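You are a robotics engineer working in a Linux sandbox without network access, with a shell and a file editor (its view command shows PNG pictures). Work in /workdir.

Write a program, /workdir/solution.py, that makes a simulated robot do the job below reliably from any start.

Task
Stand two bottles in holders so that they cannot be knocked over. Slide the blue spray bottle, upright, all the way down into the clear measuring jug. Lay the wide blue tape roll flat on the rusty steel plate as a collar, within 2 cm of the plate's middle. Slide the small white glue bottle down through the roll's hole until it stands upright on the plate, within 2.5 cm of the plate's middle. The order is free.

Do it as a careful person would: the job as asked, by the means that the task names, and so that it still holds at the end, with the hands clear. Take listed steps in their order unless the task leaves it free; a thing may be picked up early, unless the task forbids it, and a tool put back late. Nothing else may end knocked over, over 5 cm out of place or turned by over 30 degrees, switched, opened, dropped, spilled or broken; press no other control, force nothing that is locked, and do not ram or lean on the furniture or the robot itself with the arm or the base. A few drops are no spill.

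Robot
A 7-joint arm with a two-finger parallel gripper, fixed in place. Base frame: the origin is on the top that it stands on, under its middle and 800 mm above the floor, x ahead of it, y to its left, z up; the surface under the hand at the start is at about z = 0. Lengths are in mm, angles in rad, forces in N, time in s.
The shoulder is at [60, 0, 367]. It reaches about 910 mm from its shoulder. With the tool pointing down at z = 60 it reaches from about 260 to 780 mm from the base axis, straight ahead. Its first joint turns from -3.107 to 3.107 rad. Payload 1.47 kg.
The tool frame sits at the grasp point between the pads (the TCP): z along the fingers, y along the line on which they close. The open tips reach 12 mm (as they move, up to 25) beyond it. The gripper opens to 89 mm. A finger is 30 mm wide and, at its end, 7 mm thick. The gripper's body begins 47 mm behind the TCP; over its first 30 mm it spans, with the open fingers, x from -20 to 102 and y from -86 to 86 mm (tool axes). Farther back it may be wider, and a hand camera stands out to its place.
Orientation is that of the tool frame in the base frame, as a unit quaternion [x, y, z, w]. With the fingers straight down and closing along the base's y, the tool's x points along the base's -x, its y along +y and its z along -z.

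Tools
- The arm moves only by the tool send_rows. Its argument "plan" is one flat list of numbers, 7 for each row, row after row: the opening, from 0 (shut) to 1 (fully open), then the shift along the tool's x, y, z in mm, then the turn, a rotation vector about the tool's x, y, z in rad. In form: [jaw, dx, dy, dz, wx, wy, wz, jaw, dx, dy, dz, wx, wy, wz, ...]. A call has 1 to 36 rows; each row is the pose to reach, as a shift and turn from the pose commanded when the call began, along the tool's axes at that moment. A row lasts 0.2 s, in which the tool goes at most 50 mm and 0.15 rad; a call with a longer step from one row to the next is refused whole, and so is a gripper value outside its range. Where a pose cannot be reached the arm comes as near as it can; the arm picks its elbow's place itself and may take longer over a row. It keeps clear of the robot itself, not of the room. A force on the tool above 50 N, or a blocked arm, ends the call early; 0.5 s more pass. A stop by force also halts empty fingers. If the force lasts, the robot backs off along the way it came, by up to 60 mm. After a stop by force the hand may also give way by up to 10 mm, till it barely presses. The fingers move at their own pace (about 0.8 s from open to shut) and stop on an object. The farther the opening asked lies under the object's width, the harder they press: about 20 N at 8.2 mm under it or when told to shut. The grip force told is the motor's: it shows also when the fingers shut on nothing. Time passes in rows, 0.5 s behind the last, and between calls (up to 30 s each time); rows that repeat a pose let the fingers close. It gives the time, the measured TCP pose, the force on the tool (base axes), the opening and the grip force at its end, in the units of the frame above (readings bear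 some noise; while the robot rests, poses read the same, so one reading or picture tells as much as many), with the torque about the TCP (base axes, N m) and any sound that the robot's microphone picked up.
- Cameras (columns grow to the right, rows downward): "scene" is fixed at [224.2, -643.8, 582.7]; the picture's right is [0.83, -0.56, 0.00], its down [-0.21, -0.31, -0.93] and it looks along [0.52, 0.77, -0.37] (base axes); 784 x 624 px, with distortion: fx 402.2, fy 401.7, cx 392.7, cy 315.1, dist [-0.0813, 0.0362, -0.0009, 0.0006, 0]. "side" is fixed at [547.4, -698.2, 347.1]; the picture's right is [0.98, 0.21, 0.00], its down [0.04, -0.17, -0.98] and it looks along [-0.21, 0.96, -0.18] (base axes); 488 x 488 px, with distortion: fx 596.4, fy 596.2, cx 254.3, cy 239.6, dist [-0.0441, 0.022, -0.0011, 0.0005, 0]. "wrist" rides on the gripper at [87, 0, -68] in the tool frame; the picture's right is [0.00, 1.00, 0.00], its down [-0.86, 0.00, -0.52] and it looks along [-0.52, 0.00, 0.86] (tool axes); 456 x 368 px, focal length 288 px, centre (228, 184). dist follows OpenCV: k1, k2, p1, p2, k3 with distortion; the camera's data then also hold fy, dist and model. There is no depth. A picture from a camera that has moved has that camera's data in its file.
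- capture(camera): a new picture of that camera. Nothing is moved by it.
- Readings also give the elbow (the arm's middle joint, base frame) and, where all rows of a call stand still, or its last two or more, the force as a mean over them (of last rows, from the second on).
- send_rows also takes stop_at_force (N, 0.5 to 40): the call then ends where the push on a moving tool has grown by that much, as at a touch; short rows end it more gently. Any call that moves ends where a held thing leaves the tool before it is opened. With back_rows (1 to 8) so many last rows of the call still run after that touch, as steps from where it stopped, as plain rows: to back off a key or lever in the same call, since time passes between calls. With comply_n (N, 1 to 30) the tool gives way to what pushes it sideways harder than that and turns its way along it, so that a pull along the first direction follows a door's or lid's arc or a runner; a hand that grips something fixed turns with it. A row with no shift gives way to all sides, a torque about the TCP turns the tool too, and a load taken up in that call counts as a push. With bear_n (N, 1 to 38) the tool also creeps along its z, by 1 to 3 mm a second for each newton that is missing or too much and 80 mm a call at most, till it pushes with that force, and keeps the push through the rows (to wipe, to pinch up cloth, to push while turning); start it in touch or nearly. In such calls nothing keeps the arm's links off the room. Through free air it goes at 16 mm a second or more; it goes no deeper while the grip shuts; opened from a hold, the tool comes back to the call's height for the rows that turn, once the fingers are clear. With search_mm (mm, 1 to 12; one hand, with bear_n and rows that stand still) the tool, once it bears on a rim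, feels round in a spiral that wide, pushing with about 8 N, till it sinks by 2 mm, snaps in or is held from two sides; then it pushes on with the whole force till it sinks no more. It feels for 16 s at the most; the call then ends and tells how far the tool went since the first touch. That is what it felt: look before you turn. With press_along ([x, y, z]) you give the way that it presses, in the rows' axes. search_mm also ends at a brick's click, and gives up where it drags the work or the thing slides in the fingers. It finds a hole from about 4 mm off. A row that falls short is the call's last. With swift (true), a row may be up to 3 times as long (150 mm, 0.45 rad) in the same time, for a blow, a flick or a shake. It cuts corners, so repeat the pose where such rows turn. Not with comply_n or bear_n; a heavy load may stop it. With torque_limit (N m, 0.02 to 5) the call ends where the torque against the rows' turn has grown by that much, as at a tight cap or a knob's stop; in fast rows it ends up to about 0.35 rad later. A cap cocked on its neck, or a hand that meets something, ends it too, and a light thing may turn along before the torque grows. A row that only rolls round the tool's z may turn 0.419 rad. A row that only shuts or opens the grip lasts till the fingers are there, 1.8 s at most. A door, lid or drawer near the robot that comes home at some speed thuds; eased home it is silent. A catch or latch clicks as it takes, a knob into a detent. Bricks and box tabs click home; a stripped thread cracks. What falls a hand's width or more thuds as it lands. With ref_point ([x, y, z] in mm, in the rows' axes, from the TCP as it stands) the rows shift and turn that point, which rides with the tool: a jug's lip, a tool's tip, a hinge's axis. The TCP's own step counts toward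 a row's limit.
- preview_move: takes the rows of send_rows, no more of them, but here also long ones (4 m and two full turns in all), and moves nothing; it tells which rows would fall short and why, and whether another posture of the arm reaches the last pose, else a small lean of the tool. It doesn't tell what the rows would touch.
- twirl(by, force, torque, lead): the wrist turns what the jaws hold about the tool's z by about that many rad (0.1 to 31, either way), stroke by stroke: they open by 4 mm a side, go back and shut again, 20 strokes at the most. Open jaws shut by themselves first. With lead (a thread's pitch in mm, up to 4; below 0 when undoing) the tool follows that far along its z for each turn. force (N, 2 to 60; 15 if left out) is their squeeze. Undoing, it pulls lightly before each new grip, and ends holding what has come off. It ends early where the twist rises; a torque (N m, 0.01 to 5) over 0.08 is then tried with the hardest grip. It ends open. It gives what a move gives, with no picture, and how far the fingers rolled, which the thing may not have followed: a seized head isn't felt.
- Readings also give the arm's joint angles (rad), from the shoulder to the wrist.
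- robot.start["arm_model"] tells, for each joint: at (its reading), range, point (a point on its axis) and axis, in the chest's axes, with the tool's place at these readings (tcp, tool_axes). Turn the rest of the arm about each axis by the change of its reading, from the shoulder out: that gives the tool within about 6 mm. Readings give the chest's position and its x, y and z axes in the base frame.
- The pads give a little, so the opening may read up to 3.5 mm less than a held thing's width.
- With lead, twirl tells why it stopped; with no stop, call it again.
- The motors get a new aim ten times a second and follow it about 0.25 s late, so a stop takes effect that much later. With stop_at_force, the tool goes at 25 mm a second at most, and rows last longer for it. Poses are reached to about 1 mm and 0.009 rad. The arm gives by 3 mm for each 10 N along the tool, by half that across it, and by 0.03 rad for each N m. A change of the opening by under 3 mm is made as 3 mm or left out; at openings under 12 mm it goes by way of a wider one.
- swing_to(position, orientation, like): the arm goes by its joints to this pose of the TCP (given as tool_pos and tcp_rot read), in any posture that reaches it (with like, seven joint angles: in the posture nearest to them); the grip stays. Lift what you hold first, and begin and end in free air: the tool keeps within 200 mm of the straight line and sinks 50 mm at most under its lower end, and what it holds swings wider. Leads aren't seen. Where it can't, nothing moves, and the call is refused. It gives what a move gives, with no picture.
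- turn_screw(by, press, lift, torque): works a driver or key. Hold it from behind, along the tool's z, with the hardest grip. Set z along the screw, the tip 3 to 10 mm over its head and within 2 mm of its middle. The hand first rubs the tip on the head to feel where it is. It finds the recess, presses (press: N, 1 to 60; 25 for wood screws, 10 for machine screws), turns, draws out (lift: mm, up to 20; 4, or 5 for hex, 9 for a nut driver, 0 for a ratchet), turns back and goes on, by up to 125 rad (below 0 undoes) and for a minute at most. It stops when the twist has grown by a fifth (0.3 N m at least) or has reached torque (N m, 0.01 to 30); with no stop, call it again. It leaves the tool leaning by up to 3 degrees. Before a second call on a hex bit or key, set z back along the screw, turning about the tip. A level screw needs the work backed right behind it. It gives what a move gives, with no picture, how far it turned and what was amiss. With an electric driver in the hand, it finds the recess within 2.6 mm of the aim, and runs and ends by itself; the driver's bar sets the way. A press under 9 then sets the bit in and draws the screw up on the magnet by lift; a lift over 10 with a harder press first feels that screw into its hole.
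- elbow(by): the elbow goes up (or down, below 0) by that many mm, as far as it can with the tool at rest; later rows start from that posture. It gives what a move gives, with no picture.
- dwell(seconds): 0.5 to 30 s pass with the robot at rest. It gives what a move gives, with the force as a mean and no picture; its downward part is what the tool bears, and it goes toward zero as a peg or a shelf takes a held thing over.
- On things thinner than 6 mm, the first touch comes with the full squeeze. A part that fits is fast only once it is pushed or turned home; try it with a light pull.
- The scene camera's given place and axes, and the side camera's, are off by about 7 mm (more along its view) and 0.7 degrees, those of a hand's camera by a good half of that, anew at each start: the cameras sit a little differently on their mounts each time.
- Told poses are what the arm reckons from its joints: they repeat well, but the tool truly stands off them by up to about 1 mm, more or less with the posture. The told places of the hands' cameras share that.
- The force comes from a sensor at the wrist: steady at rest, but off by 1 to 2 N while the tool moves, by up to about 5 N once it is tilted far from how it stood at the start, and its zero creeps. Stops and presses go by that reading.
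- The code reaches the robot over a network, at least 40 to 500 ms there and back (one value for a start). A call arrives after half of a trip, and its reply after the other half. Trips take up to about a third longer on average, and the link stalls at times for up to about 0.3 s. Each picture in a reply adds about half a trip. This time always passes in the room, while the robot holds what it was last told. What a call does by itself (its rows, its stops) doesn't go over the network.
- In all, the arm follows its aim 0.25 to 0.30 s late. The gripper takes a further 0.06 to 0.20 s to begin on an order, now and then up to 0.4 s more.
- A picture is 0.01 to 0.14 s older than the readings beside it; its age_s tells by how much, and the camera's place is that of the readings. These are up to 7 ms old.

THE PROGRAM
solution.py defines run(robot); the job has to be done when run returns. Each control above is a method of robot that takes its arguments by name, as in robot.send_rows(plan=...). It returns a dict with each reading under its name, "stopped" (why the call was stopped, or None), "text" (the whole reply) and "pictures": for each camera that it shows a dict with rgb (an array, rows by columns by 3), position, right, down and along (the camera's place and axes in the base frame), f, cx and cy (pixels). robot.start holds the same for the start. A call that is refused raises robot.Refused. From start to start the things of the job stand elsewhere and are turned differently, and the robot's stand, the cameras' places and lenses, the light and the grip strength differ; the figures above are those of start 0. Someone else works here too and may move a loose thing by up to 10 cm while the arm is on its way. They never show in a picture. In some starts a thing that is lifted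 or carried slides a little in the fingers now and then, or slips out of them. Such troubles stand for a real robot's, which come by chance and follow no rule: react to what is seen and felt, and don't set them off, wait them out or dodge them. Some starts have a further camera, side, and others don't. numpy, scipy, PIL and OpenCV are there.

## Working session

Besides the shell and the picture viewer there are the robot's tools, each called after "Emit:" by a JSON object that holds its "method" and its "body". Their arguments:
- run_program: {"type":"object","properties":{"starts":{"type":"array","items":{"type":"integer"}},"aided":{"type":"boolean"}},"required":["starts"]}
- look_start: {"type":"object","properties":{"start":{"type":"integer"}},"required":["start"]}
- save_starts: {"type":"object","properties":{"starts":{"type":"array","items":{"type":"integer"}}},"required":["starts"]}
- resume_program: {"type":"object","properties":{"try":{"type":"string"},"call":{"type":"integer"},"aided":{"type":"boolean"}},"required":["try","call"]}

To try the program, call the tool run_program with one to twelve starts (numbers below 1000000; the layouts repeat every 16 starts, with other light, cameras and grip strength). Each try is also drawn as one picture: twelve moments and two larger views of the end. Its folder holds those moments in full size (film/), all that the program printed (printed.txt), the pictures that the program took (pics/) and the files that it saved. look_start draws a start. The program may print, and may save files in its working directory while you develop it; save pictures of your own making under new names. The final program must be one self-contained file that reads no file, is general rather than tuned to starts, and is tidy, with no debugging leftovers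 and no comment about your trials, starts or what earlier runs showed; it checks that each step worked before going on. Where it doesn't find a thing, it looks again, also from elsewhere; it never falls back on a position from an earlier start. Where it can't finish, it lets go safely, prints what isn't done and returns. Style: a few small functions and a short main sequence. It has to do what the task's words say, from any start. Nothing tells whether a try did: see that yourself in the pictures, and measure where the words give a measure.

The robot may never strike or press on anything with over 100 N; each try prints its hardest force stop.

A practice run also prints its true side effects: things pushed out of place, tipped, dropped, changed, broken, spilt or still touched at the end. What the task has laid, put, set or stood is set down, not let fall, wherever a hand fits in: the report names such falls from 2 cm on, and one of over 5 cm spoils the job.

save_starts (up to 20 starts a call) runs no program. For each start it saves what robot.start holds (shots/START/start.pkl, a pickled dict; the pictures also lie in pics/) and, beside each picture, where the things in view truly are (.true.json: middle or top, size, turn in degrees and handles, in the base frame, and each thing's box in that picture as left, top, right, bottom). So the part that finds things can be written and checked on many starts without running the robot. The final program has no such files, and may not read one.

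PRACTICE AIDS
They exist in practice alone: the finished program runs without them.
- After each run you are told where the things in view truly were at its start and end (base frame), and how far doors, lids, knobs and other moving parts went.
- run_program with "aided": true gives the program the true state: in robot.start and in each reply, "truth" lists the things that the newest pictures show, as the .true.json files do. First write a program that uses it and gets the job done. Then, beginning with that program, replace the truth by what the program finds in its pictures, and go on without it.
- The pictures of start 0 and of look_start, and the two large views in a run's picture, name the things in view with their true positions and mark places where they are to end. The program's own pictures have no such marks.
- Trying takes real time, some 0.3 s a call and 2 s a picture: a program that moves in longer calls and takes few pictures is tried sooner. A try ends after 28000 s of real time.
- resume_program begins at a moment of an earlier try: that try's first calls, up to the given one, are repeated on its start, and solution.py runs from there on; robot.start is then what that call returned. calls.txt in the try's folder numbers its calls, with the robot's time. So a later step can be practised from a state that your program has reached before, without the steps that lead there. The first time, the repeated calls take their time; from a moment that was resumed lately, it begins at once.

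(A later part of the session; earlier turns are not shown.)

```bash
cd /workdir && for s in 20 17 44; do echo == $s; grep -A5 -B3 "^lower" runs/016_start$s/dbg.txt | cut -c1-200 | head -42;  grep "s tape" runs/016_start$s/dbg.txt | grep search | cut -c1-120; done
```

```text
== 20
      send_rows t=129.7 [762.2, 341.5, 144.8] q=[ 0.6  1.  -0.2  1.2 -0.4  0.4  1. ] F=[0.5, 1.3, -0.1] w=0.0  
      send_rows t=133.9 [762.5, 342.1, 62.7] q=[ 0.6  1.2 -0.2  1.1 -0.4  0.4  1. ] F=[0.4, 1.5, -0.3] w=0.0  
      send_rows t=137.5 [762.4, 341.8, 53.7] q=[ 0.6  1.3 -0.2  1.1 -0.4  0.4  1. ] F=[0.4, 2.3, 0.9] w=0.0 stopped in row 13: the force on the tool changed by as much as was asked; the commanded pose
lower [14] 0.0s True [ 0.13  0.16 -0.92 -0.    0.  ]
      send_rows t=141.9 [702.2, 312.2, 53.4] q=[ 0.8  1.1 -0.4  1.5 -0.5  0.1  1.2] F=[2.2, 3.2, 7.6] w=0.0  
      send_rows t=143.8 [699.9, 311.3, 62.5] q=[ 0.8  1.  -0.4  1.5 -0.5  0.1  1.2] F=[0.5, 1.6, -0.1] w=0.0  
      send_rows t=145.9 [699.8, 311.2, 62.1] q=[ 0.8  1.  -0.4  1.5 -0.5  0.1  1.2] F=[0.4, 1.3, -0.1] w=45.6  
      send_rows t=147.8 [699.0, 311.4, 151.0] q=[ 0.8  0.8 -0.3  1.6 -0.5  0.3  1.1] F=[0.5, 1.9, -0.4] w=45.6  
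      send_rows t=149.9 [699.4, 311.6, 151.5] q=[ 0.8  0.8 -0.3  1.6 -0.5  0.3  1.1] F=[0.4, 1.6, 0.0] w=88.7  
--
      send_rows t=180.9 [689.4, 310.4, 141.0] q=[ 1.3  1.2 -1.   1.8 -0.3 -0.2  1.4] F=[0.4, 1.7, -0.7] w=0.0  
      send_rows t=185.1 [689.3, 311.8, 58.1] q=[ 1.3  1.4 -1.   1.7 -0.2 -0.2  1.5] F=[0.4, 2.4, 0.0] w=0.0  
      send_rows t=188.2 [689.9, 310.7, 51.3] q=[ 1.3  1.4 -1.   1.7 -0.2 -0.2  1.5] F=[0.8, 2.2, -0.1] w=0.0 stopped in row 11: the force on the tool changed by as much as was asked; the commanded pos
lower [18] 0.0s True [ 0.35 -0.05  0.33  0.    0.  ]
      send_rows t=192.7 [630.0, 281.3, 51.1] q=[ 1.5  1.4 -1.   2.  -0.1 -0.4  1.5] F=[2.9, 2.7, 7.3] w=0.0  
      send_rows t=193.8 [627.3, 279.6, 59.9] q=[ 1.5  1.4 -1.   2.  -0.1 -0.4  1.5] F=[1.2, 2.1, -0.7] w=0.0  
      send_rows t=195.9 [627.4, 279.7, 59.9] q=[ 1.5  1.4 -1.   2.  -0.1 -0.4  1.5] F=[0.9, 2.2, -0.6] w=45.6  
      send_rows t=197.8 [627.9, 279.9, 150.0] q=[ 1.5  1.1 -1.1  2.1 -0.2 -0.3  1.4] F=[0.5, 2.2, -0.5] w=45.6  
      send_rows t=199.8 [627.8, 279.7, 149.8] q=[ 1.5  1.1 -1.1  2.1 -0.2 -0.3  1.4] F=[0.6, 2.4, -0.5] w=88.7  
--
has_moved [26] 0.1s plate False [-0.1  1.1  0. ]
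      send_rows t=259.0 [605.5, 586.3, 52.0] q=[ 0.6  1.4  0.3  0.8 -0.2  0.4 -0.4] F=[0.0, -0.7, 0.1] w=21.7  
      send_rows t=262.3 [606.0, 586.8, 44.0] q=[ 0.7  1.4  0.3  0.8 -0.2  0.5 -0.4] F=[-0.3, 0.0, 1.2] w=21.7 stopped in row 12: the force on the tool changed by as much as was asked; the commanded po
lower [26] 0.0s True [ 0.11  0.1   0.15 -0.   -0.  ]
      send_rows t=264.2 [606.1, 586.8, 43.9] q=[ 0.7  1.4  0.3  0.8 -0.2  0.5 -0.4] F=[-0.3, -0.4, 0.6] w=45.9  
      send_rows t=266.4 [605.3, 586.5, 133.5] q=[ 0.6  1.2  0.3  1.  -0.2  0.5 -0.3] F=[-0.6, -0.2, 1.0] w=45.9  
      send_rows t=268.5 [605.5, 586.6, 133.7] q=[ 0.6  1.2  0.3  1.  -0.2  0.5 -0.3] F=[-0.3, -0.3, 0.4] w=88.7  
route [26] 0.1s [616.04 536.32 294.85   0.77   0.56] zmax 295.0
      swing_to t=270.2 [616.1, 536.2, 294.4] q=[ 0.8  0.7  0.   1.3 -0.   0.5  0. ] F=[-0.5, 0.0, 0.8] w=88.7  
search_near [12] 0.1s tape 0.82 [808.65 362.85   1.93   0.     0.03   0.01] err [0.7 1.8 1.9]
search_near [16] 0.1s tape 0.82 [745.27 331.22   0.74   0.     0.05  -0.01] err [0.3 1.2 0.7]
search_near [20] 0.1s tape 0.8 [683.75 299.6    0.03   0.    -0.01  -0.03] err [ 1.7 -0.4  0. ]
search_near [23] 0.1s tape 0.73 [683.36 300.23   0.2    0.     0.     0.  ] err [1.4 0.2 0.2]
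search_near [24] 0.1s tape 0.63 [682.45 301.08   0.85   0.     0.04   0.05] err [0.4 1.1 0.9]
search_near [28] 0.1s tape 0.76 [648.89 573.07  13.14   1.54   0.03   0.03] err [-0.1  0.1  1.1]
search_near [30] 0.1s tape 0.76 [648.89 573.18  12.75   1.54   0.02   0.04] err [-0.1  0.2  0.7]
== 17
      send_rows t=114.4 [770.4, 193.4, 142.4] q=[ 0.5  0.9 -0.3  1.5 -0.3  0.2  0.8] F=[-0.7, 0.3, -0.1] w=0.0  
      send_rows t=118.2 [771.5, 193.2, 61.2] q=[ 0.5  1.1 -0.3  1.5 -0.3  0.1  0.8] F=[-0.7, 0.2, 0.0] w=0.0  
      send_rows t=121.3 [771.4, 194.1, 53.5] q=[ 0.5  1.1 -0.3  1.4 -0.3  0.1  0.8] F=[-0.6, 0.0, 0.7] w=0.0 stopped in row 12: the force on the tool changed by as much as was asked; the commanded pos
lower [14] 0.0s True [ 0.35  0.86  0.6  -0.01  0.  ]
      send_rows t=125.5 [706.9, 175.8, 53.2] q=[ 0.7  1.  -0.4  1.8 -0.3 -0.1  0.9] F=[1.7, 0.4, 7.8] w=0.0  
      send_rows t=127.0 [705.4, 174.9, 63.1] q=[ 0.6  0.9 -0.4  1.8 -0.3 -0.1  0.9] F=[-0.5, 0.2, -0.5] w=0.0  
      send_rows t=129.6 [704.8, 173.9, 61.9] q=[ 0.6  0.9 -0.4  1.8 -0.3 -0.1  0.9] F=[-0.7, 0.3, -0.1] w=45.6  
      send_rows t=131.4 [704.1, 174.3, 152.0] q=[ 0.6  0.7 -0.4  1.9 -0.3  0.   0.8] F=[-0.7, 0.3, 0.0] w=45.6  
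      send_rows t=133.2 [704.2, 174.2, 152.0] q=[ 0.6  0.7 -0.4  1.9 -0.3  0.   0.8] F=[-0.7, 0.3, 0.0] w=88.9  
--
has_moved [28] 0.2s plate False [-0.7  2.8  0. ]
      send_rows t=212.1 [557.6, 463.2, 46.6] q=[ 0.7  1.1  0.   1.1 -0.1  0.9 -0.3] F=[-0.5, -0.1, -1.2] w=20.1  
      send_rows t=214.9 [557.7, 463.9, 39.5] q=[ 0.7  1.1  0.   1.1 -0.1  0.9 -0.3] F=[-0.4, 0.3, 0.3] w=20.1 stopped in row 11: the force on the tool changed by as much as was asked; the commanded po
lower [28] 0.0s True [0.02 0.38 0.26 0.01 0.  ]
      send_rows t=216.5 [557.5, 464.2, 39.4] q=[ 0.7  1.1  0.   1.1 -0.1  0.9 -0.3] F=[-0.1, 0.1, -0.2] w=46.0  
      send_rows t=218.1 [556.4, 463.7, 129.5] q=[ 0.7  1.   0.1  1.2 -0.1  1.  -0.3] F=[-0.6, -0.2, -0.3] w=46.0  
      send_rows t=219.9 [556.7, 463.8, 129.6] q=[ 0.7  1.   0.1  1.2 -0.1  1.  -0.3] F=[-0.3, -0.3, -0.2] w=88.5  
route [28] 0.1s [593.59 437.77 298.24   0.69   0.42] zmax 298.0
      swing_to t=221.5 [593.9, 437.8, 298.7] q=[0.7 0.5 0.  1.6 0.  0.6 0. ] F=[-0.5, 0.1, -0.3] w=88.5  
search_near [12] 0.2s tape 0.8 [820.64 205.84   0.21   0.     0.04  -0.02] err [-0.4  2.8  0.2]
search_near [16] 0.2s tape 0.8 [751.17 186.64   0.46   0.     0.05  -0.06] err [-0.8  1.6  0.5]
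search_near [19] 0.1s tape 0.71 [752.28 187.86   0.01   0.     0.01   0.02] err [0.3 2.9 0. ]
search_near [20] 0.1s tape 0.64 [752.67 187.44   0.05   0.     0.     0.01] err [0.7 2.4 0. ]
search_near [22] 0.2s tape 0.8 [737.66 227.12   0.22   0.     0.05  -0.05] err [-0.3  2.1  0.2]
search_near [25] 0.1s tape 0.73 [736.09 228.51   0.01   0.     0.01   0.01] err [-1.9  3.5  0. ]
search_near [26] 0.1s tape 0.62 [736.6  228.33   0.03   0.    -0.     0.01] err [-1.4  3.3  0. ]
search_near [30] 0.1s tape 0.75 [594.86 443.19  12.62   0.03   0.03  -0.03] err [-2.1  1.2  0.6]
search_near [32] 0.1s tape 0.72 [594.99 442.45  11.13   0.     0.03  -0.04] err [-2.   0.4 -0.9]
== 44
      send_rows t=115.5 [739.9, 204.7, 144.8] q=[ 0.   0.8  0.3  1.6  0.5  0.2 -1.1] F=[1.1, -0.2, -0.2] w=0.0  
      send_rows t=119.4 [738.7, 204.3, 62.7] q=[-0.   1.   0.4  1.6  0.5  0.1 -1.2] F=[1.2, -0.2, -0.2] w=0.0  
      send_rows t=122.7 [739.7, 204.6, 53.7] q=[-0.   1.1  0.4  1.5  0.5  0.1 -1.2] F=[1.5, -0.4, 0.5] w=0.0 stopped in row 13: the force on the tool changed by as much as was asked; the commanded pos
lower [14] 0.0s True [ 0.13 -0.07 -1.26  0.01  0.  ]
      send_rows t=126.9 [675.0, 185.9, 53.6] q=[-0.2  1.   0.6  1.9  0.5 -0.1 -1.3] F=[2.2, 0.0, 7.5] w=0.0  
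      send_rows t=127.9 [671.4, 185.0, 62.1] q=[-0.2  0.9  0.6  1.9  0.5 -0.  -1.3] F=[1.3, -0.1, -0.2] w=0.0  
      send_rows t=129.7 [672.3, 184.6, 62.6] q=[-0.2  0.9  0.6  1.9  0.5 -0.  -1.3] F=[1.3, -0.2, 0.0] w=45.5  
      send_rows t=131.5 [671.4, 184.6, 152.7] q=[-0.2  0.7  0.5  2.   0.5  0.1 -1.2] F=[1.3, -0.2, 0.0] w=45.5  
      send_rows t=133.3 [671.4, 184.4, 152.5] q=[-0.2  0.7  0.5  2.   0.5  0.1 -1.2] F=[1.2, -0.5, 0.0] w=88.8  
--
has_moved [22] 0.2s plate False [-2.3  0.2  0. ]
      send_rows t=173.2 [510.2, 496.9, 46.4] q=[ 0.8  1.1  0.1  1.2 -0.1  0.9 -0.1] F=[0.4, 0.4, -0.7] w=19.1  
      send_rows t=176.2 [510.5, 496.8, 38.9] q=[ 0.8  1.1  0.1  1.2 -0.1  0.9 -0.1] F=[0.5, -0.1, 1.0] w=19.1 stopped in row 12: the force on the tool changed by as much as was asked; the commanded po
lower [22] 0.0s True [-0.33  0.67  0.23  0.    0.  ]
      send_rows t=177.8 [510.5, 496.7, 38.7] q=[ 0.8  1.1  0.1  1.2 -0.1  0.9 -0.1] F=[0.1, 0.1, 0.2] w=45.5  
      send_rows t=179.5 [510.9, 495.4, 128.7] q=[ 0.8  0.9  0.1  1.2 -0.1  1.  -0.1] F=[0.0, 0.0, 0.3] w=45.5  
      send_rows t=181.4 [510.8, 495.4, 128.7] q=[ 0.8  0.9  0.1  1.2 -0.1  1.  -0.1] F=[-0.2, -0.1, 0.3] w=88.8  
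route [22] 0.1s [544.29 465.87 298.24   0.77   0.42] zmax 298.0
      swing_to t=183.1 [544.4, 465.4, 298.2] q=[ 0.7  0.4  0.   1.7 -0.   0.6  0. ] F=[1.3, 0.4, -0.2] w=88.8  
search_near [12] 0.1s tape 0.81 [788.03 220.56   2.27   0.    -0.     0.  ] err [1.  1.6 2.3]
search_near [16] 0.2s tape 0.8 [698.16 144.28   0.12   0.     0.03   0.01] err [0.2 1.3 0.1]
search_near [19] 0.1s tape 0.73 [698.67 145.54   0.02   0.     0.     0.01] err [0.7 2.5 0. ]
search_near [20] 0.1s tape 0.62 [698.84 145.02   0.02   0.    -0.     0.01] err [0.8 2.  0. ]
search_near [24] 0.2s tape 0.76 [546.25 471.14  12.33   0.     0.03  -0.03] err [-0.8  1.1  0.3]
search_near [26] 0.2s tape 0.75 [545.92 470.22  11.51   0.     0.05  -0.07] err [-1.1  0.2 -0.5]
```

```bash
cd /workdir && cat > pull.py <<'EOF'

# ======== development: without the spray bottle
STACKS = STACKS[1:]
EOF
cat p1.py p2.py p3.py pull.py dbg.py > solution.py && python3 -c "import solution"
```

```text
(no output)
```

Emit:
{"method": "run_program", "body": {"starts": [20], "aided": true}}

```text
start 20: the program ran to its end; ended at 295 s after 165 calls; force stops 0; side effects: none; picture: runs/017_start20/film.png
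truly, at the start (base frame, mm): spray bottle middle [218.0, 179.0, 112.0], turned -152.0 degrees; measuring jug middle [675.0, 99.0, 73.0], turned -70.0 degrees; masking tape middle [808.0, 361.0, 13.0], turned -7.0 degrees; steel plate middle [649.0, 573.0, 6.0], turned -46.0 degrees; glue bottle middle [469.0, 564.0, 62.0], turned 140.0 degrees; spray bottle trigger middle [245.0, 194.0, 180.0], turned to -0.0 degrees (shut 0.0, open 20.0); lot card middle [385.0, 110.0, 1.0], turned -118.0 degrees
truly, at the end (base frame, mm): spray bottle middle [218.0, 179.0, 112.0], turned -152.0 degrees; measuring jug middle [675.0, 99.0, 73.0], turned -70.0 degrees; masking tape middle [649.0, 573.0, 25.0], turned 3.0 degrees; steel plate middle [649.0, 573.0, 6.0], turned -46.0 degrees; glue bottle middle [651.0, 574.0, 74.0], turned -147.0 degrees; pail handle middle [776.0, 595.0, 223.0], turned to -0.0 degrees (shut 0.0, open 237.0)
truly, parts that move: spray bottle trigger turns from 0 (shut) to 20 (open) degrees: -0 at the start, -0 to -0 on the way, -0 at the end; pail handle turns from 0 (shut) to 237 (open) degrees: -0 at the start, -0 to -0 on the way, -0 at the end; front green latch turns from 0 (shut) to 180 (open) degrees: -0 at the start, -0 to -0 on the way, -0 at the end
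glue: it slipped out of the fingers
Done.
```

```bash
cd /workdir && sed -n '/^plan_pick/,$p' runs/017_start20/dbg.txt | cut -c1-170 | head -60
```

```text
plan_pick [14] 0.7s ('tape', 'plate') [797.79 317.66  32.41  -0.25   0.7 ]
route [14] 0.1s [797.79 317.66 122.41  -0.25   0.7 ] zmax 307.0
      swing_to t=124.5 [621.7, 492.6, 227.4] q=[ 1.   0.8 -0.3  1.4 -0.9  0.7  1.7] F=[1.1, 2.1, -0.6] w=88.7  
      swing_to t=125.9 [736.9, 391.8, 161.6] q=[ 0.8  1.1 -0.3  1.2 -0.7  0.5  1.4] F=[0.8, 2.8, -0.3] w=88.7  
      swing_to t=127.2 [797.3, 318.1, 122.1] q=[ 0.6  1.2 -0.2  0.9 -0.5  0.5  1.2] F=[0.8, 2.5, -0.3] w=88.7  
      send_rows t=129.3 [797.7, 317.7, 122.4] q=[ 0.6  1.2 -0.2  1.  -0.5  0.5  1.2] F=[0.6, 2.3, -0.6] w=45.9  
      send_rows t=132.4 [797.6, 317.4, 67.5] q=[ 0.6  1.4 -0.3  0.8 -0.5  0.5  1.3] F=[0.9, 2.0, -0.2] w=45.9  
search_near [15] 0.1s tape 0.72 [809.44 362.43   0.18   0.     0.02   0.01] err [1.4 1.4 0.2]
has_moved [15] 0.1s tape False [1.2 1.7 1.4]
      send_rows t=135.3 [797.5, 317.9, 32.5] q=[ 0.6  1.5 -0.3  0.7 -0.5  0.5  1.3] F=[0.7, 2.1, -0.3] w=45.9  
search_near [16] 0.1s tape 0.64 [808.39 362.17   2.4    0.     0.06  -0.  ] err [0.4 1.2 2.4]
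has_moved [16] 0.1s tape False [1.2 1.7 1.4]
      send_rows t=137.7 [797.5, 317.8, 32.7] q=[ 0.6  1.5 -0.3  0.7 -0.5  0.5  1.3] F=[1.1, 1.5, -0.1] w=21.7  
      send_rows t=140.0 [797.9, 317.8, 106.0] q=[ 0.6  1.3 -0.3  0.9 -0.5  0.5  1.2] F=[0.5, 1.9, -1.9] w=21.7  
route [16] 0.1s [652.64 527.96 106.15   0.07   0.7 ] zmax 106.0
      send_rows t=142.8 [701.3, 472.3, 107.6] q=[ 0.8  1.2 -0.2  1.  -0.6  0.5  1.3] F=[0.6, 1.9, -0.6] w=21.7  
      send_rows t=144.7 [652.2, 528.0, 105.2] q=[ 0.9  1.2 -0.2  1.  -0.6  0.5  1.3] F=[0.5, 1.9, -0.8] w=21.7  
foot_of_held_roll [17] 0.0s [ 5.62 -0.12  4.68] err [-0.1  2.1  2.1]
search_near [18] 0.1s plate 0.28 [648.9  574.06   0.     2.34   0.     0.  ] err [-0.1  1.1  0. ]
has_moved [18] 0.1s plate False [0.1 1.4 0. ]
      send_rows t=148.9 [645.0, 528.0, 51.7] q=[ 0.9  1.3 -0.3  1.  -0.6  0.5  1.3] F=[0.9, 1.6, -1.3] w=21.7  
      send_rows t=151.8 [645.3, 527.6, 45.0] q=[ 0.9  1.4 -0.3  0.9 -0.6  0.4  1.3] F=[0.5, 1.9, 0.3] w=21.7 stopped in row 10: the force on the tool changed by as much a
lower [18] 0.0s True [-0.06  0.31  1.86 -0.   -0.  ]
      send_rows t=153.7 [645.3, 527.5, 44.9] q=[ 0.9  1.4 -0.3  0.9 -0.6  0.4  1.3] F=[0.5, 1.6, -0.3] w=45.6  
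      send_rows t=155.7 [645.3, 527.5, 134.6] q=[ 0.9  1.1 -0.2  1.1 -0.6  0.5  1.3] F=[0.8, 1.5, 0.1] w=45.6  
      send_rows t=157.8 [645.4, 527.5, 134.7] q=[ 0.9  1.1 -0.2  1.1 -0.6  0.5  1.3] F=[0.6, 1.5, 0.3] w=88.7  
route [18] 0.1s [611.07 543.7  294.85   0.78   0.56] zmax 295.0
      swing_to t=159.8 [625.9, 537.2, 226.4] q=[ 0.9  0.9 -0.1  1.3 -0.3  0.4  0.6] F=[0.0, 0.8, 0.5] w=88.7  
      swing_to t=161.5 [611.0, 543.6, 295.2] q=[ 0.8  0.7  0.   1.3 -0.   0.5  0. ] F=[-0.5, 0.1, 0.7] w=88.7  
route [19] 0.1s [460.06 575.19 326.86  -0.01   0.98] zmax 327.0
      swing_to t=164.0 [556.4, 559.2, 306.6] q=[ 1.   0.6 -0.2  1.5 -0.5  0.4  0.8] F=[0.0, 0.6, 0.5] w=88.7  
      swing_to t=165.9 [503.1, 569.0, 318.0] q=[ 1.2  0.6 -0.2  1.6 -1.   0.6  1.5] F=[0.6, 1.5, 0.1] w=88.7  
      swing_to t=167.3 [460.9, 574.9, 327.0] q=[ 1.3  0.6 -0.2  1.5 -1.1  0.9  1.8] F=[1.8, 1.5, -0.2] w=88.7  
search_near [20] 0.2s tape 0.78 [649.43 574.23  14.     0.     0.01  -0.  ] err [0.4 1.2 2. ]
search_near [20] 0.2s plate 0.51 [649.67 574.79   0.     2.35   0.     0.  ] err [0.7 1.8 0. ]
route [20] 0.1s [459.89 554.25 287.57   0.95   0.42] zmax 327.0
      swing_to t=170.2 [461.1, 564.8, 307.6] q=[ 1.1  0.4 -0.1  1.7 -0.7  0.4  1.1] F=[0.4, 0.5, 0.2] w=88.7  
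      swing_to t=172.1 [460.1, 558.9, 296.3] q=[ 1.   0.4 -0.1  1.7 -0.2  0.4  0.4] F=[0.2, 0.6, 0.6] w=88.7  
      swing_to t=173.6 [460.2, 554.4, 287.4] q=[ 0.9  0.5  0.   1.7 -0.   0.6  0. ] F=[-0.4, -0.4, 0.1] w=88.7  
route [21] 0.1s [352.87 576.5  321.43  -0.1    0.84] zmax 321.0
      swing_to t=176.0 [429.5, 562.4, 296.7] q=[ 1.1  0.4 -0.1  1.8 -0.4  0.5  0.7] F=[-0.3, 0.4, 0.5] w=88.7  
      swing_to t=177.9 [390.9, 571.0, 309.3] q=[ 1.3  0.4 -0.1  1.7 -0.8  0.7  1.4] F=[0.0, 1.4, -0.2] w=88.7  
      swing_to t=179.4 [353.4, 576.0, 321.3] q=[ 1.4  0.5 -0.1  1.5 -0.9  1.1  1.8] F=[0.3, 1.4, -0.4] w=88.7  
search_near [22] 0.7s glue 0.65 [468.92 564.98   0.01   0.     0.     0.  ] err [-0.1  1.   0. ]
route [22] 0.1s [618.74 544.23 296.84   0.77   0.56] zmax 321.0
      swing_to t=182.5 [482.9, 573.9, 308.8] q=[ 1.1  0.5 -0.2  1.6 -0.7  0.6  1.2] F=[0.2, 1.1, 0.4] w=88.7  
      swing_to t=184.4 [560.3, 560.7, 301.9] q=[ 0.9  0.6 -0.1  1.5 -0.3  0.5  0.5] F=[0.0, 0.1, 0.3] w=88.7  
      swing_to t=186.1 [618.5, 544.4, 296.8] q=[ 0.8  0.8  0.   1.2 -0.   0.6  0. ] F=[-0.1, -0.1, 0.3] w=88.7  
route [23] 0.1s [467.94 576.68 328.85  -0.01   0.98] zmax 329.0
      swing_to t=188.7 [563.5, 560.3, 308.2] q=[ 1.   0.6 -0.2  1.5 -0.4  0.4  0.8] F=[-0.1, 0.6, 0.3] w=88.7  
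      swing_to t=190.6 [510.5, 571.1, 320.4] q=[ 1.2  0.6 -0.2  1.5 -0.9  0.6  1.5] F=[0.7, 1.2, 0.0] w=88.7  
      swing_to t=192.0 [468.7, 576.2, 328.8] q=[ 1.3  0.6 -0.2  1.5 -1.1  0.9  1.8] F=[1.1, 1.6, 0.0] w=88.7  
search_near [24] 0.2s tape 0.78 [649.43 573.79  14.63   0.     0.02  -0.03] err [0.4 0.8 2.6]
search_near [24] 0.2s plate 0.5 [649.5  575.36   0.     2.34   0.     0.  ] err [0.5 2.4 0. ]
plan_pick [24] 0.3s ('glue', 'tape', 'plate') [468.92 564.98  88.01  -0.45   0.52]
route [24] 0.1s [468.92 564.98 178.01  -0.45   0.52] zmax 329.0
      swing_to t=195.1 [468.8, 565.8, 178.4] q=[ 1.2  1.  -0.1  1.1 -0.5  1.1  1.8] F=[0.7, 1.0, -0.9] w=88.7  
      send_rows t=196.8 [469.2, 565.4, 177.6] q=[ 1.2  1.  -0.1  1.1 -0.5  1.1  1.8] F=[0.7, 1.3, -0.8] w=76.0  
      send_rows t=198.8 [468.5, 564.4, 150.9] q=[ 1.2  1.  -0.1  1.1 -0.5  1.1  1.8] F=[0.8, 1.3, -0.5] w=76.0  
search_near [25] 0.0s glue 0.46 [470.91 564.07   0.89   0.     0.     0.  ] err [1.9 0.1 0.9]
```

```bash
cd /workdir && sed -n 62,84p runs/015_start20/calls.txt | cut -c1-150
```

```text
62 126.1 s swing_to
63 126.4 s capture
64 129.8 s swing_to
65 131.2 s swing_to
66 132.5 s swing_to
67 135.3 s send_rows
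68 138.3 s send_rows
69 138.7 s capture
70 140.4 s send_rows
71 142.4 s send_rows
72 144.5 s send_rows
73 146.7 s swing_to
74 148.2 s swing_to
75 148.5 s capture
76 150.6 s swing_to
77 152.6 s swing_to
78 154.4 s swing_to
79 154.8 s capture
80 157.1 s swing_to
81 159.0 s swing_to
82 160.6 s swing_to
83 160.9 s capture
84 163.1 s swing_to
```

Emit:
{"method": "resume_program", "body": {"try": "015_start20", "call": 74, "aided": true}}

```text
start 20: the program ran to its end; ended at 512 s after 195 calls; force stops 0; side effects: none; picture: runs/018_start20/film.png
truly, at the start (base frame, mm): spray bottle middle [218.0, 179.0, 112.0], turned -152.0 degrees; measuring jug middle [675.0, 99.0, 73.0], turned -70.0 degrees; masking tape middle [808.0, 361.0, 13.0], turned -7.0 degrees; steel plate middle [649.0, 573.0, 6.0], turned -46.0 degrees; glue bottle middle [469.0, 564.0, 62.0], turned 140.0 degrees; spray bottle trigger middle [245.0, 194.0, 180.0], turned to -0.0 degrees (shut 0.0, open 20.0); lot card middle [385.0, 110.0, 1.0], turned -118.0 degrees
truly, at the end (base frame, mm): spray bottle middle [218.0, 179.0, 112.0], turned -152.0 degrees; measuring jug middle [675.0, 99.0, 73.0], turned -70.0 degrees; masking tape middle [647.0, 572.0, 25.0], turned 3.0 degrees; steel plate middle [649.0, 573.0, 6.0], turned -46.0 degrees; glue bottle middle [650.0, 572.0, 74.0], turned -146.0 degrees; pail handle middle [776.0, 595.0, 223.0], turned to -0.0 degrees (shut 0.0, open 237.0); red pail middle [901.0, 656.0, 180.0], turned -135.0 degrees
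truly, parts that move: spray bottle trigger turns from 0 (shut) to 20 (open) degrees: -0 at the start, -0 to -0 on the way, -0 at the end; pail handle turns from 0 (shut) to 237 (open) degrees: -0 at the start, -0 to -0 on the way, -0 at the end; front green latch turns from 0 (shut) to 180 (open) degrees: -0 at the start, -0 to -0 on the way, -0 at the end
glue: it slipped out of the fingers
Done.
```

```bash
cd /workdir && sed -n '/s tape/,$p' runs/018_start20/dbg.txt | cut -c1-170 | head -48
```

```text
search_near [12] 0.2s tape 0.82 [876.71 393.76   1.48   0.     0.01   0.01] err [0.7 0.8 1.5]
route [12] 0.1s [617.31 543.03 275.05   0.77   0.56] zmax 287.0
      swing_to t=267.0 [643.6, 505.3, 281.2] q=[ 1.   0.7 -0.3  1.4 -0.8  0.4  1.2] F=[0.1, 1.9, 0.4] w=88.3  
      swing_to t=269.0 [629.1, 526.4, 277.1] q=[ 0.8  0.7 -0.1  1.4 -0.2  0.3  0.4] F=[-0.1, 0.8, 0.4] w=88.3  
      swing_to t=270.7 [617.3, 542.6, 274.9] q=[ 0.8  0.8 -0.   1.3  0.   0.5 -0. ] F=[0.2, 0.2, 0.5] w=88.3  
route [13] 0.1s [466.5  575.45 307.06  -0.01   0.98] zmax 307.0
      swing_to t=273.2 [563.3, 558.3, 286.5] q=[ 1.   0.7 -0.2  1.5 -0.5  0.3  0.8] F=[0.1, 1.0, -0.1] w=88.3  
      swing_to t=276.0 [508.9, 569.6, 298.0] q=[ 1.2  0.6 -0.2  1.6 -1.   0.6  1.6] F=[0.3, 1.8, 0.0] w=88.3  
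      swing_to t=277.6 [466.3, 576.1, 307.7] q=[ 1.3  0.6 -0.2  1.5 -1.1  0.9  1.8] F=[0.4, 2.1, -0.3] w=88.3  
search_near [14] 0.2s plate 0.53 [648.91 573.96   0.     2.34   0.     0.  ] err [-0.1  1.   0. ]
route [14] 0.1s [818.86 371.1  140.6    0.1    1.05] zmax 308.0
      swing_to t=279.8 [623.6, 517.1, 236.7] q=[ 1.1  0.8 -0.3  1.4 -1.2  0.6  1.8] F=[0.8, 1.9, -0.7] w=88.3  
      swing_to t=281.6 [772.9, 414.8, 165.3] q=[ 1.   1.3 -0.8  1.2 -0.5  0.   1.5] F=[0.6, 1.8, -0.4] w=88.3  
      swing_to t=283.2 [818.2, 371.6, 140.9] q=[ 0.8  1.4 -0.8  1.  -0.2 -0.   1.2] F=[0.7, 2.0, 0.1] w=88.3  
      send_rows t=285.5 [818.7, 371.6, 140.5] q=[ 0.8  1.4 -0.8  1.  -0.2 -0.   1.2] F=[0.8, 2.1, -0.4] w=0.0  
      send_rows t=289.8 [818.2, 371.2, 58.6] q=[ 0.8  1.7 -0.9  0.7 -0.2  0.   1.3] F=[0.4, 1.8, -0.3] w=0.0  
      send_rows t=293.4 [819.5, 371.7, 50.1] q=[ 0.7  1.7 -0.9  0.6 -0.1  0.1  1.3] F=[0.4, 2.2, 0.5] w=0.0 stopped in row 14: the force on the tool changed by as much as
lower [14] 0.0s True [ 0.64  0.6  -0.5   0.    0.  ]
      send_rows t=297.8 [757.5, 342.6, 50.0] q=[ 1.1  1.6 -1.   1.3 -0.1 -0.3  1.4] F=[1.2, 1.9, 8.5] w=0.0  
      send_rows t=298.9 [755.5, 340.7, 57.7] q=[ 1.1  1.6 -1.   1.4 -0.1 -0.3  1.4] F=[0.3, 1.4, -0.3] w=0.0  
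      send_rows t=301.0 [755.6, 340.8, 58.0] q=[ 1.1  1.6 -1.   1.4 -0.1 -0.3  1.4] F=[0.5, 2.0, 0.0] w=45.9  
      send_rows t=303.0 [755.5, 339.9, 148.1] q=[ 1.1  1.3 -0.9  1.5 -0.2 -0.3  1.2] F=[0.8, 2.0, -0.1] w=45.9  
      send_rows t=305.1 [755.8, 340.6, 148.5] q=[ 1.1  1.3 -0.9  1.5 -0.2 -0.3  1.2] F=[0.8, 2.4, 0.0] w=88.3  
route [14] 0.1s [775.17 344.13 284.33   0.45   0.56] zmax 284.0
      swing_to t=308.0 [765.5, 343.1, 215.4] q=[ 0.6  0.9 -0.2  1.5 -0.2  0.   0.5] F=[0.2, 1.5, 0.0] w=88.3  
      swing_to t=309.9 [775.2, 344.5, 283.8] q=[0.4 0.8 0.  1.1 0.  0.6 0. ] F=[0.1, 0.7, 0.7] w=88.3  
route [15] 0.1s [642.53 422.88 316.34  -0.34   0.98] zmax 316.0
      swing_to t=313.3 [728.6, 376.5, 295.3] q=[ 0.7  0.7 -0.2  1.4 -0.4  0.4  0.7] F=[0.7, 1.6, 0.3] w=88.3  
      swing_to t=315.2 [681.6, 403.5, 307.2] q=[ 0.8  0.6 -0.2  1.5 -0.9  0.6  1.5] F=[0.9, 2.2, 0.0] w=88.3  
      swing_to t=316.6 [642.9, 422.0, 316.0] q=[ 1.   0.7 -0.2  1.4 -1.   0.9  1.8] F=[0.7, 2.3, -0.8] w=88.3  
search_near [16] 0.2s tape 0.82 [813.9  362.58   1.5    0.     0.03   0.  ] err [0.9 1.6 1.5]
route [16] 0.1s [618.06 543.89 275.05   0.77   0.56] zmax 316.0
      swing_to t=319.5 [634.3, 482.6, 295.9] q=[ 0.9  0.6 -0.2  1.5 -0.7  0.4  1.1] F=[0.4, 1.6, 0.2] w=88.3  
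      swing_to t=321.4 [626.0, 517.5, 284.0] q=[ 0.8  0.7 -0.1  1.4 -0.2  0.4  0.4] F=[0.4, 1.0, 0.8] w=88.3  
      swing_to t=323.1 [618.3, 543.9, 275.1] q=[ 0.8  0.8 -0.   1.3  0.   0.5  0. ] F=[-0.5, 0.8, 0.3] w=88.3  
route [17] 0.1s [467.25 576.3  307.06  -0.01   0.98] zmax 307.0
      swing_to t=325.7 [564.3, 559.7, 286.8] q=[ 1.   0.7 -0.2  1.5 -0.4  0.3  0.8] F=[0.5, 0.9, 0.2] w=88.3  
      swing_to t=327.7 [510.4, 570.8, 297.6] q=[ 1.2  0.6 -0.2  1.6 -1.   0.6  1.5] F=[0.6, 2.0, 0.3] w=88.3  
      swing_to t=329.1 [468.3, 576.3, 307.3] q=[ 1.3  0.6 -0.2  1.5 -1.1  0.9  1.8] F=[0.7, 2.6, 0.1] w=88.3  
search_near [18] 0.2s plate 0.53 [647.63 572.7    0.     2.38   0.     0.  ] err [-1.4 -0.3  0. ]
plan_pick [18] 0.7s ('tape', 'plate') [802.4  317.53  32.52  -0.25   0.7 ]
route [18] 0.1s [802.4  317.53 122.52  -0.25   0.7 ] zmax 307.0
      swing_to t=331.9 [624.9, 493.1, 228.6] q=[ 1.   0.8 -0.3  1.3 -0.9  0.7  1.7] F=[1.1, 1.9, 0.4] w=88.3  
      swing_to t=333.3 [740.8, 391.8, 161.8] q=[ 0.8  1.1 -0.3  1.1 -0.7  0.6  1.4] F=[0.5, 2.6, 0.0] w=88.3  
      swing_to t=334.6 [802.9, 316.7, 122.8] q=[ 0.6  1.2 -0.2  0.9 -0.5  0.6  1.2] F=[0.9, 1.8, -0.2] w=88.3  
      send_rows t=336.7 [802.9, 317.3, 122.0] q=[ 0.6  1.2 -0.2  0.9 -0.5  0.6  1.2] F=[0.4, 2.0, -0.3] w=45.6  
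      send_rows t=339.7 [802.1, 317.3, 68.0] q=[ 0.6  1.4 -0.3  0.8 -0.5  0.5  1.2] F=[0.5, 2.1, -0.3] w=45.6  
search_near [19] 0.1s tape 0.72 [814.32 362.17   0.07   0.     0.03   0.02] err [1.3 1.2 0.1]
```

```bash
cd /workdir && for r in 014_start19 015_start16 015_start17 015_start23 015_start41; do echo == $r; grep -B6 "^stand_up" runs/$r/dbg.txt | cut -c1-190; grep -B2 "^lower" runs/$r/dbg.txt | tail -3 | cut -c1-150; done; ls runs/015_start16; cat runs/015_start16/*.json 2>/dev/null | head -c 1500
```

```text
== 014_start19
      send_rows t=288.1 [377.4, 428.7, 127.5] q=[ 1.8  1.1 -0.6  1.5 -0.6  1.4  2.4] F=[-0.1, 0.8, 0.3] w=35.3  
      send_rows t=289.2 [350.6, 449.3, 122.0] q=[ 1.8  1.4 -0.6  1.2 -0.6  1.6  2.3] F=[-0.4, 1.1, 0.6] w=35.3  
      send_rows t=297.0 [351.0, 449.1, 86.5] q=[ 1.8  1.5 -0.6  1.1 -0.6  1.6  2.4] F=[-0.5, 1.1, 0.7] w=35.3  
      send_rows t=299.1 [350.9, 448.8, 82.0] q=[ 1.8  1.5 -0.6  1.1 -0.6  1.6  2.4] F=[-0.5, 0.7, 2.0] w=35.3 stopped in row 8: the force on the tool changed by as much as was asked; the com
      send_rows t=300.9 [350.9, 448.8, 82.1] q=[ 1.8  1.5 -0.6  1.1 -0.6  1.6  2.4] F=[-0.4, 0.7, 2.0] w=69.6  
      send_rows t=302.7 [293.0, 496.5, 84.4] q=[ 1.7  1.7 -0.6  0.6 -0.6  1.9  2.2] F=[-0.4, 1.1, 2.0] w=69.6  
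stand_up [41] 0.3s ('glue', 'tape', 'plate') [579.64 261.68  29.24  -0.69  -0.17] [351.34 449.36 122.18  -0.69   1.53] [369.  434.    0.    2.6   0. ]
      send_rows t=348.6 [471.7, 357.6, 108.0] q=[ 0.9  0.6 -0.2  1.9  0.2  0.7 -0.1] F=[0.2, -0.5, -0.2] w=35.7  
      send_rows t=351.4 [472.0, 357.6, 101.0] q=[ 0.9  0.6 -0.2  1.9  0.2  0.6 -0.1] F=[0.1, -0.2, 1.0] w=35.7 stopped in row 11: the force on the too
lower [48] 0.0s True [ 0.5  -0.06  0.26  0.   -0.  ]
== 015_start16
      send_rows t=382.0 [443.6, 403.7, 126.9] q=[ 1.4  0.9 -0.2  1.6 -1.   1.3  2.5] F=[-0.6, -0.1, -0.6] w=35.1  
      send_rows t=383.9 [414.2, 398.9, 123.9] q=[ 1.6  0.8 -0.3  2.  -1.5  1.2  2.8] F=[-0.4, 0.0, -0.7] w=35.1  
      send_rows t=391.9 [414.4, 398.6, 87.6] q=[ 1.6  0.9 -0.3  2.  -1.5  1.2  2.9] F=[-0.6, 0.0, -0.5] w=35.1  
      send_rows t=395.8 [414.7, 399.0, 74.6] q=[ 1.6  1.  -0.3  1.9 -1.5  1.2  2.9] F=[-0.4, -0.3, 0.9] w=35.1 stopped in row 16: the force on the tool changed by as much as was asked; the c
      send_rows t=397.5 [414.7, 399.0, 74.6] q=[ 1.6  1.  -0.3  1.9 -1.5  1.2  2.9] F=[-0.3, -0.1, 0.5] w=69.7  
      send_rows t=399.1 [341.3, 410.8, 86.6] q=[ 1.6  0.9 -0.2  2.  -1.4  1.3  2.8] F=[-0.3, 0.2, 0.4] w=69.7  
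stand_up [49] 0.3s ('glue', 'tape', 'plate') [553.45 344.53  29.24  -2.25  -0.17] [413.49 398.01 123.06  -0.16   1.41] [432.   396.     0.    -0.63   0.  ]
      send_rows t=452.6 [544.2, 543.4, 108.2] q=[ 1.   1.1 -0.3  1.1  0.3  0.8 -0.1] F=[-0.4, 0.2, -0.7] w=35.6  
      send_rows t=455.4 [544.6, 543.4, 102.2] q=[ 1.   1.1 -0.3  1.1  0.3  0.8 -0.1] F=[-0.3, 0.1, 0.6] w=35.6 stopped in row 10: the force on the too
lower [56] 0.0s True [-0.7  -0.22  1.81  0.   -0.  ]
== 015_start17
      send_rows t=301.6 [346.7, 276.8, 131.1] q=[ 2.2  1.2 -1.   2.   0.   1.1  2.1] F=[-0.2, -0.6, -0.9] w=35.7  
      send_rows t=303.2 [324.2, 266.9, 127.3] q=[ 2.   1.3 -1.   1.6  0.1  1.7  2.2] F=[-0.2, -0.7, -0.8] w=35.7  
      send_rows t=311.0 [324.6, 266.9, 92.1] q=[ 1.9  1.4 -0.9  1.6  0.1  1.6  2.2] F=[0.0, -0.3, -0.8] w=35.7  
      send_rows t=317.0 [325.1, 267.4, 67.3] q=[ 1.9  1.4 -0.9  1.5  0.2  1.6  2.3] F=[-0.1, -0.6, 1.0] w=35.7 stopped in row 27: the force on the tool changed by as much as was asked; the c
      send_rows t=318.6 [325.1, 267.4, 67.3] q=[ 1.9  1.4 -0.9  1.5  0.2  1.6  2.3] F=[0.0, -0.5, 0.7] w=69.5  
      send_rows t=320.0 [311.1, 338.6, 83.4] q=[ 1.8  1.5 -0.9  1.2  0.1  1.9  2.3] F=[-0.4, -0.5, 0.5] w=69.5  
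stand_up [41] 0.3s ('glue', 'tape', 'plate') [617.06 461.95  57.92   0.71   0.17] [324.87 267.83 128.3   -1.38   1.35] [327.   256.     0.    -2.83   0.  ]
      send_rows t=371.3 [588.5, 446.0, 108.2] q=[ 0.7  1.1 -0.   1.   0.   1.   0.5] F=[-0.1, 0.4, -1.0] w=36.1  
      send_rows t=374.3 [588.7, 446.7, 100.4] q=[ 0.7  1.1 -0.   1.   0.   1.   0.5] F=[-0.1, 0.2, -0.1] w=36.1 stopped in row 12: the force on the to
lower [48] 0.0s True [ 0.07  0.83 -0.17 -0.01 -0.  ]
== 015_start23
      send_rows t=279.1 [378.8, 480.1, 135.4] q=[ 0.6  1.4  0.4  0.6  0.3  1.9 -2.3] F=[-1.3, -0.6, -1.9] w=35.7  
      send_rows t=280.6 [370.7, 465.3, 131.1] q=[ 0.5  1.3  0.4  0.8  0.4  1.8 -2.3] F=[-0.7, -0.5, -1.1] w=35.7  
      send_rows t=288.5 [370.8, 465.0, 94.5] q=[ 0.5  1.4  0.4  0.7  0.4  1.8 -2.3] F=[-0.8, -0.6, -1.1] w=35.7  
      send_rows t=292.7 [370.6, 465.0, 80.5] q=[ 0.5  1.5  0.4  0.6  0.3  1.8 -2.3] F=[-0.8, -0.5, 0.4] w=35.7 stopped in row 18: the force on the tool changed by as much as was asked; the c
      send_rows t=294.5 [370.6, 465.0, 80.4] q=[ 0.5  1.5  0.4  0.6  0.3  1.8 -2.3] F=[-1.0, -0.2, 0.2] w=69.9  
      send_rows t=295.4 [378.7, 463.5, 84.6] q=[ 0.6  1.6  0.5  0.4  0.3  2.  -2.3] F=[-0.8, -0.8, -0.2] w=69.9  
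stand_up [32] 0.3s ('glue', 'tape', 'plate') [457.49 539.    31.28  -2.74  -0.52] [370.99 465.01 130.84  -3.26   1.11] [353.   466.     0.     1.94   0.  ]
      send_rows t=353.0 [589.9, 648.0, 108.5] q=[ 0.8  1.4  0.2  0.7 -0.2  0.5  0.1] F=[0.0, 0.2, -1.4] w=35.7  
      send_rows t=356.0 [590.6, 649.1, 101.6] q=[ 0.8  1.4  0.2  0.6 -0.2  0.5  0.1] F=[-0.4, -0.6, 0.7] w=35.7 stopped in row 11: the force on the to
lower [39] 0.0s True [ 0.56  1.27  0.71  0.   -0.  ]
== 015_start41
      send_rows t=275.9 [478.4, 355.7, 127.8] q=[ 1.3  1.1 -0.3  1.2 -0.7  1.6  2.4] F=[-0.3, -0.1, -1.5] w=35.6  
      send_rows t=277.3 [465.2, 349.8, 122.6] q=[ 1.4  1.1 -0.3  1.5 -0.9  1.5  2.5] F=[-0.3, 0.0, -1.8] w=35.6  
      send_rows t=285.1 [464.9, 349.1, 86.6] q=[ 1.4  1.2 -0.3  1.4 -0.9  1.5  2.5] F=[-0.3, 0.0, -1.3] w=35.6  
      send_rows t=289.9 [465.7, 349.3, 69.1] q=[ 1.4  1.2 -0.3  1.4 -0.9  1.5  2.5] F=[0.1, 0.0, 0.0] w=35.6 stopped in row 21: the force on the tool changed by as much as was asked; the com
      send_rows t=291.6 [465.7, 349.3, 69.1] q=[ 1.4  1.2 -0.3  1.4 -0.9  1.5  2.5] F=[-0.3, 0.2, -0.3] w=69.6  
      send_rows t=293.0 [416.5, 405.2, 82.6] q=[ 1.4  1.3 -0.3  1.2 -0.8  1.6  2.5] F=[-0.1, 0.0, -0.2] w=69.6  
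stand_up [38] 0.3s ('glue', 'tape', 'plate') [484.27 376.93  29.24  -1.9   -0.17] [465.06 349.45 123.31  -0.85   1.39] [472.   340.     0.    -1.29   0.  ]
      send_rows t=343.0 [539.1, 553.7, 108.3] q=[ 1.   1.1 -0.3  1.   0.3  0.9 -0.1] F=[-0.1, 0.1, -1.5] w=35.6  
      send_rows t=346.0 [539.2, 554.1, 101.2] q=[ 1.   1.1 -0.3  1.   0.3  0.9 -0.1] F=[0.4, 0.1, 0.1] w=35.6 stopped in row 12: the force on the tool
lower [45] 0.0s True [ 0.27  0.21  0.45 -0.    0.  ]
calls.txt
dbg.txt
film
film.png
log.pkl
pics
printed.txt
solution.py
```

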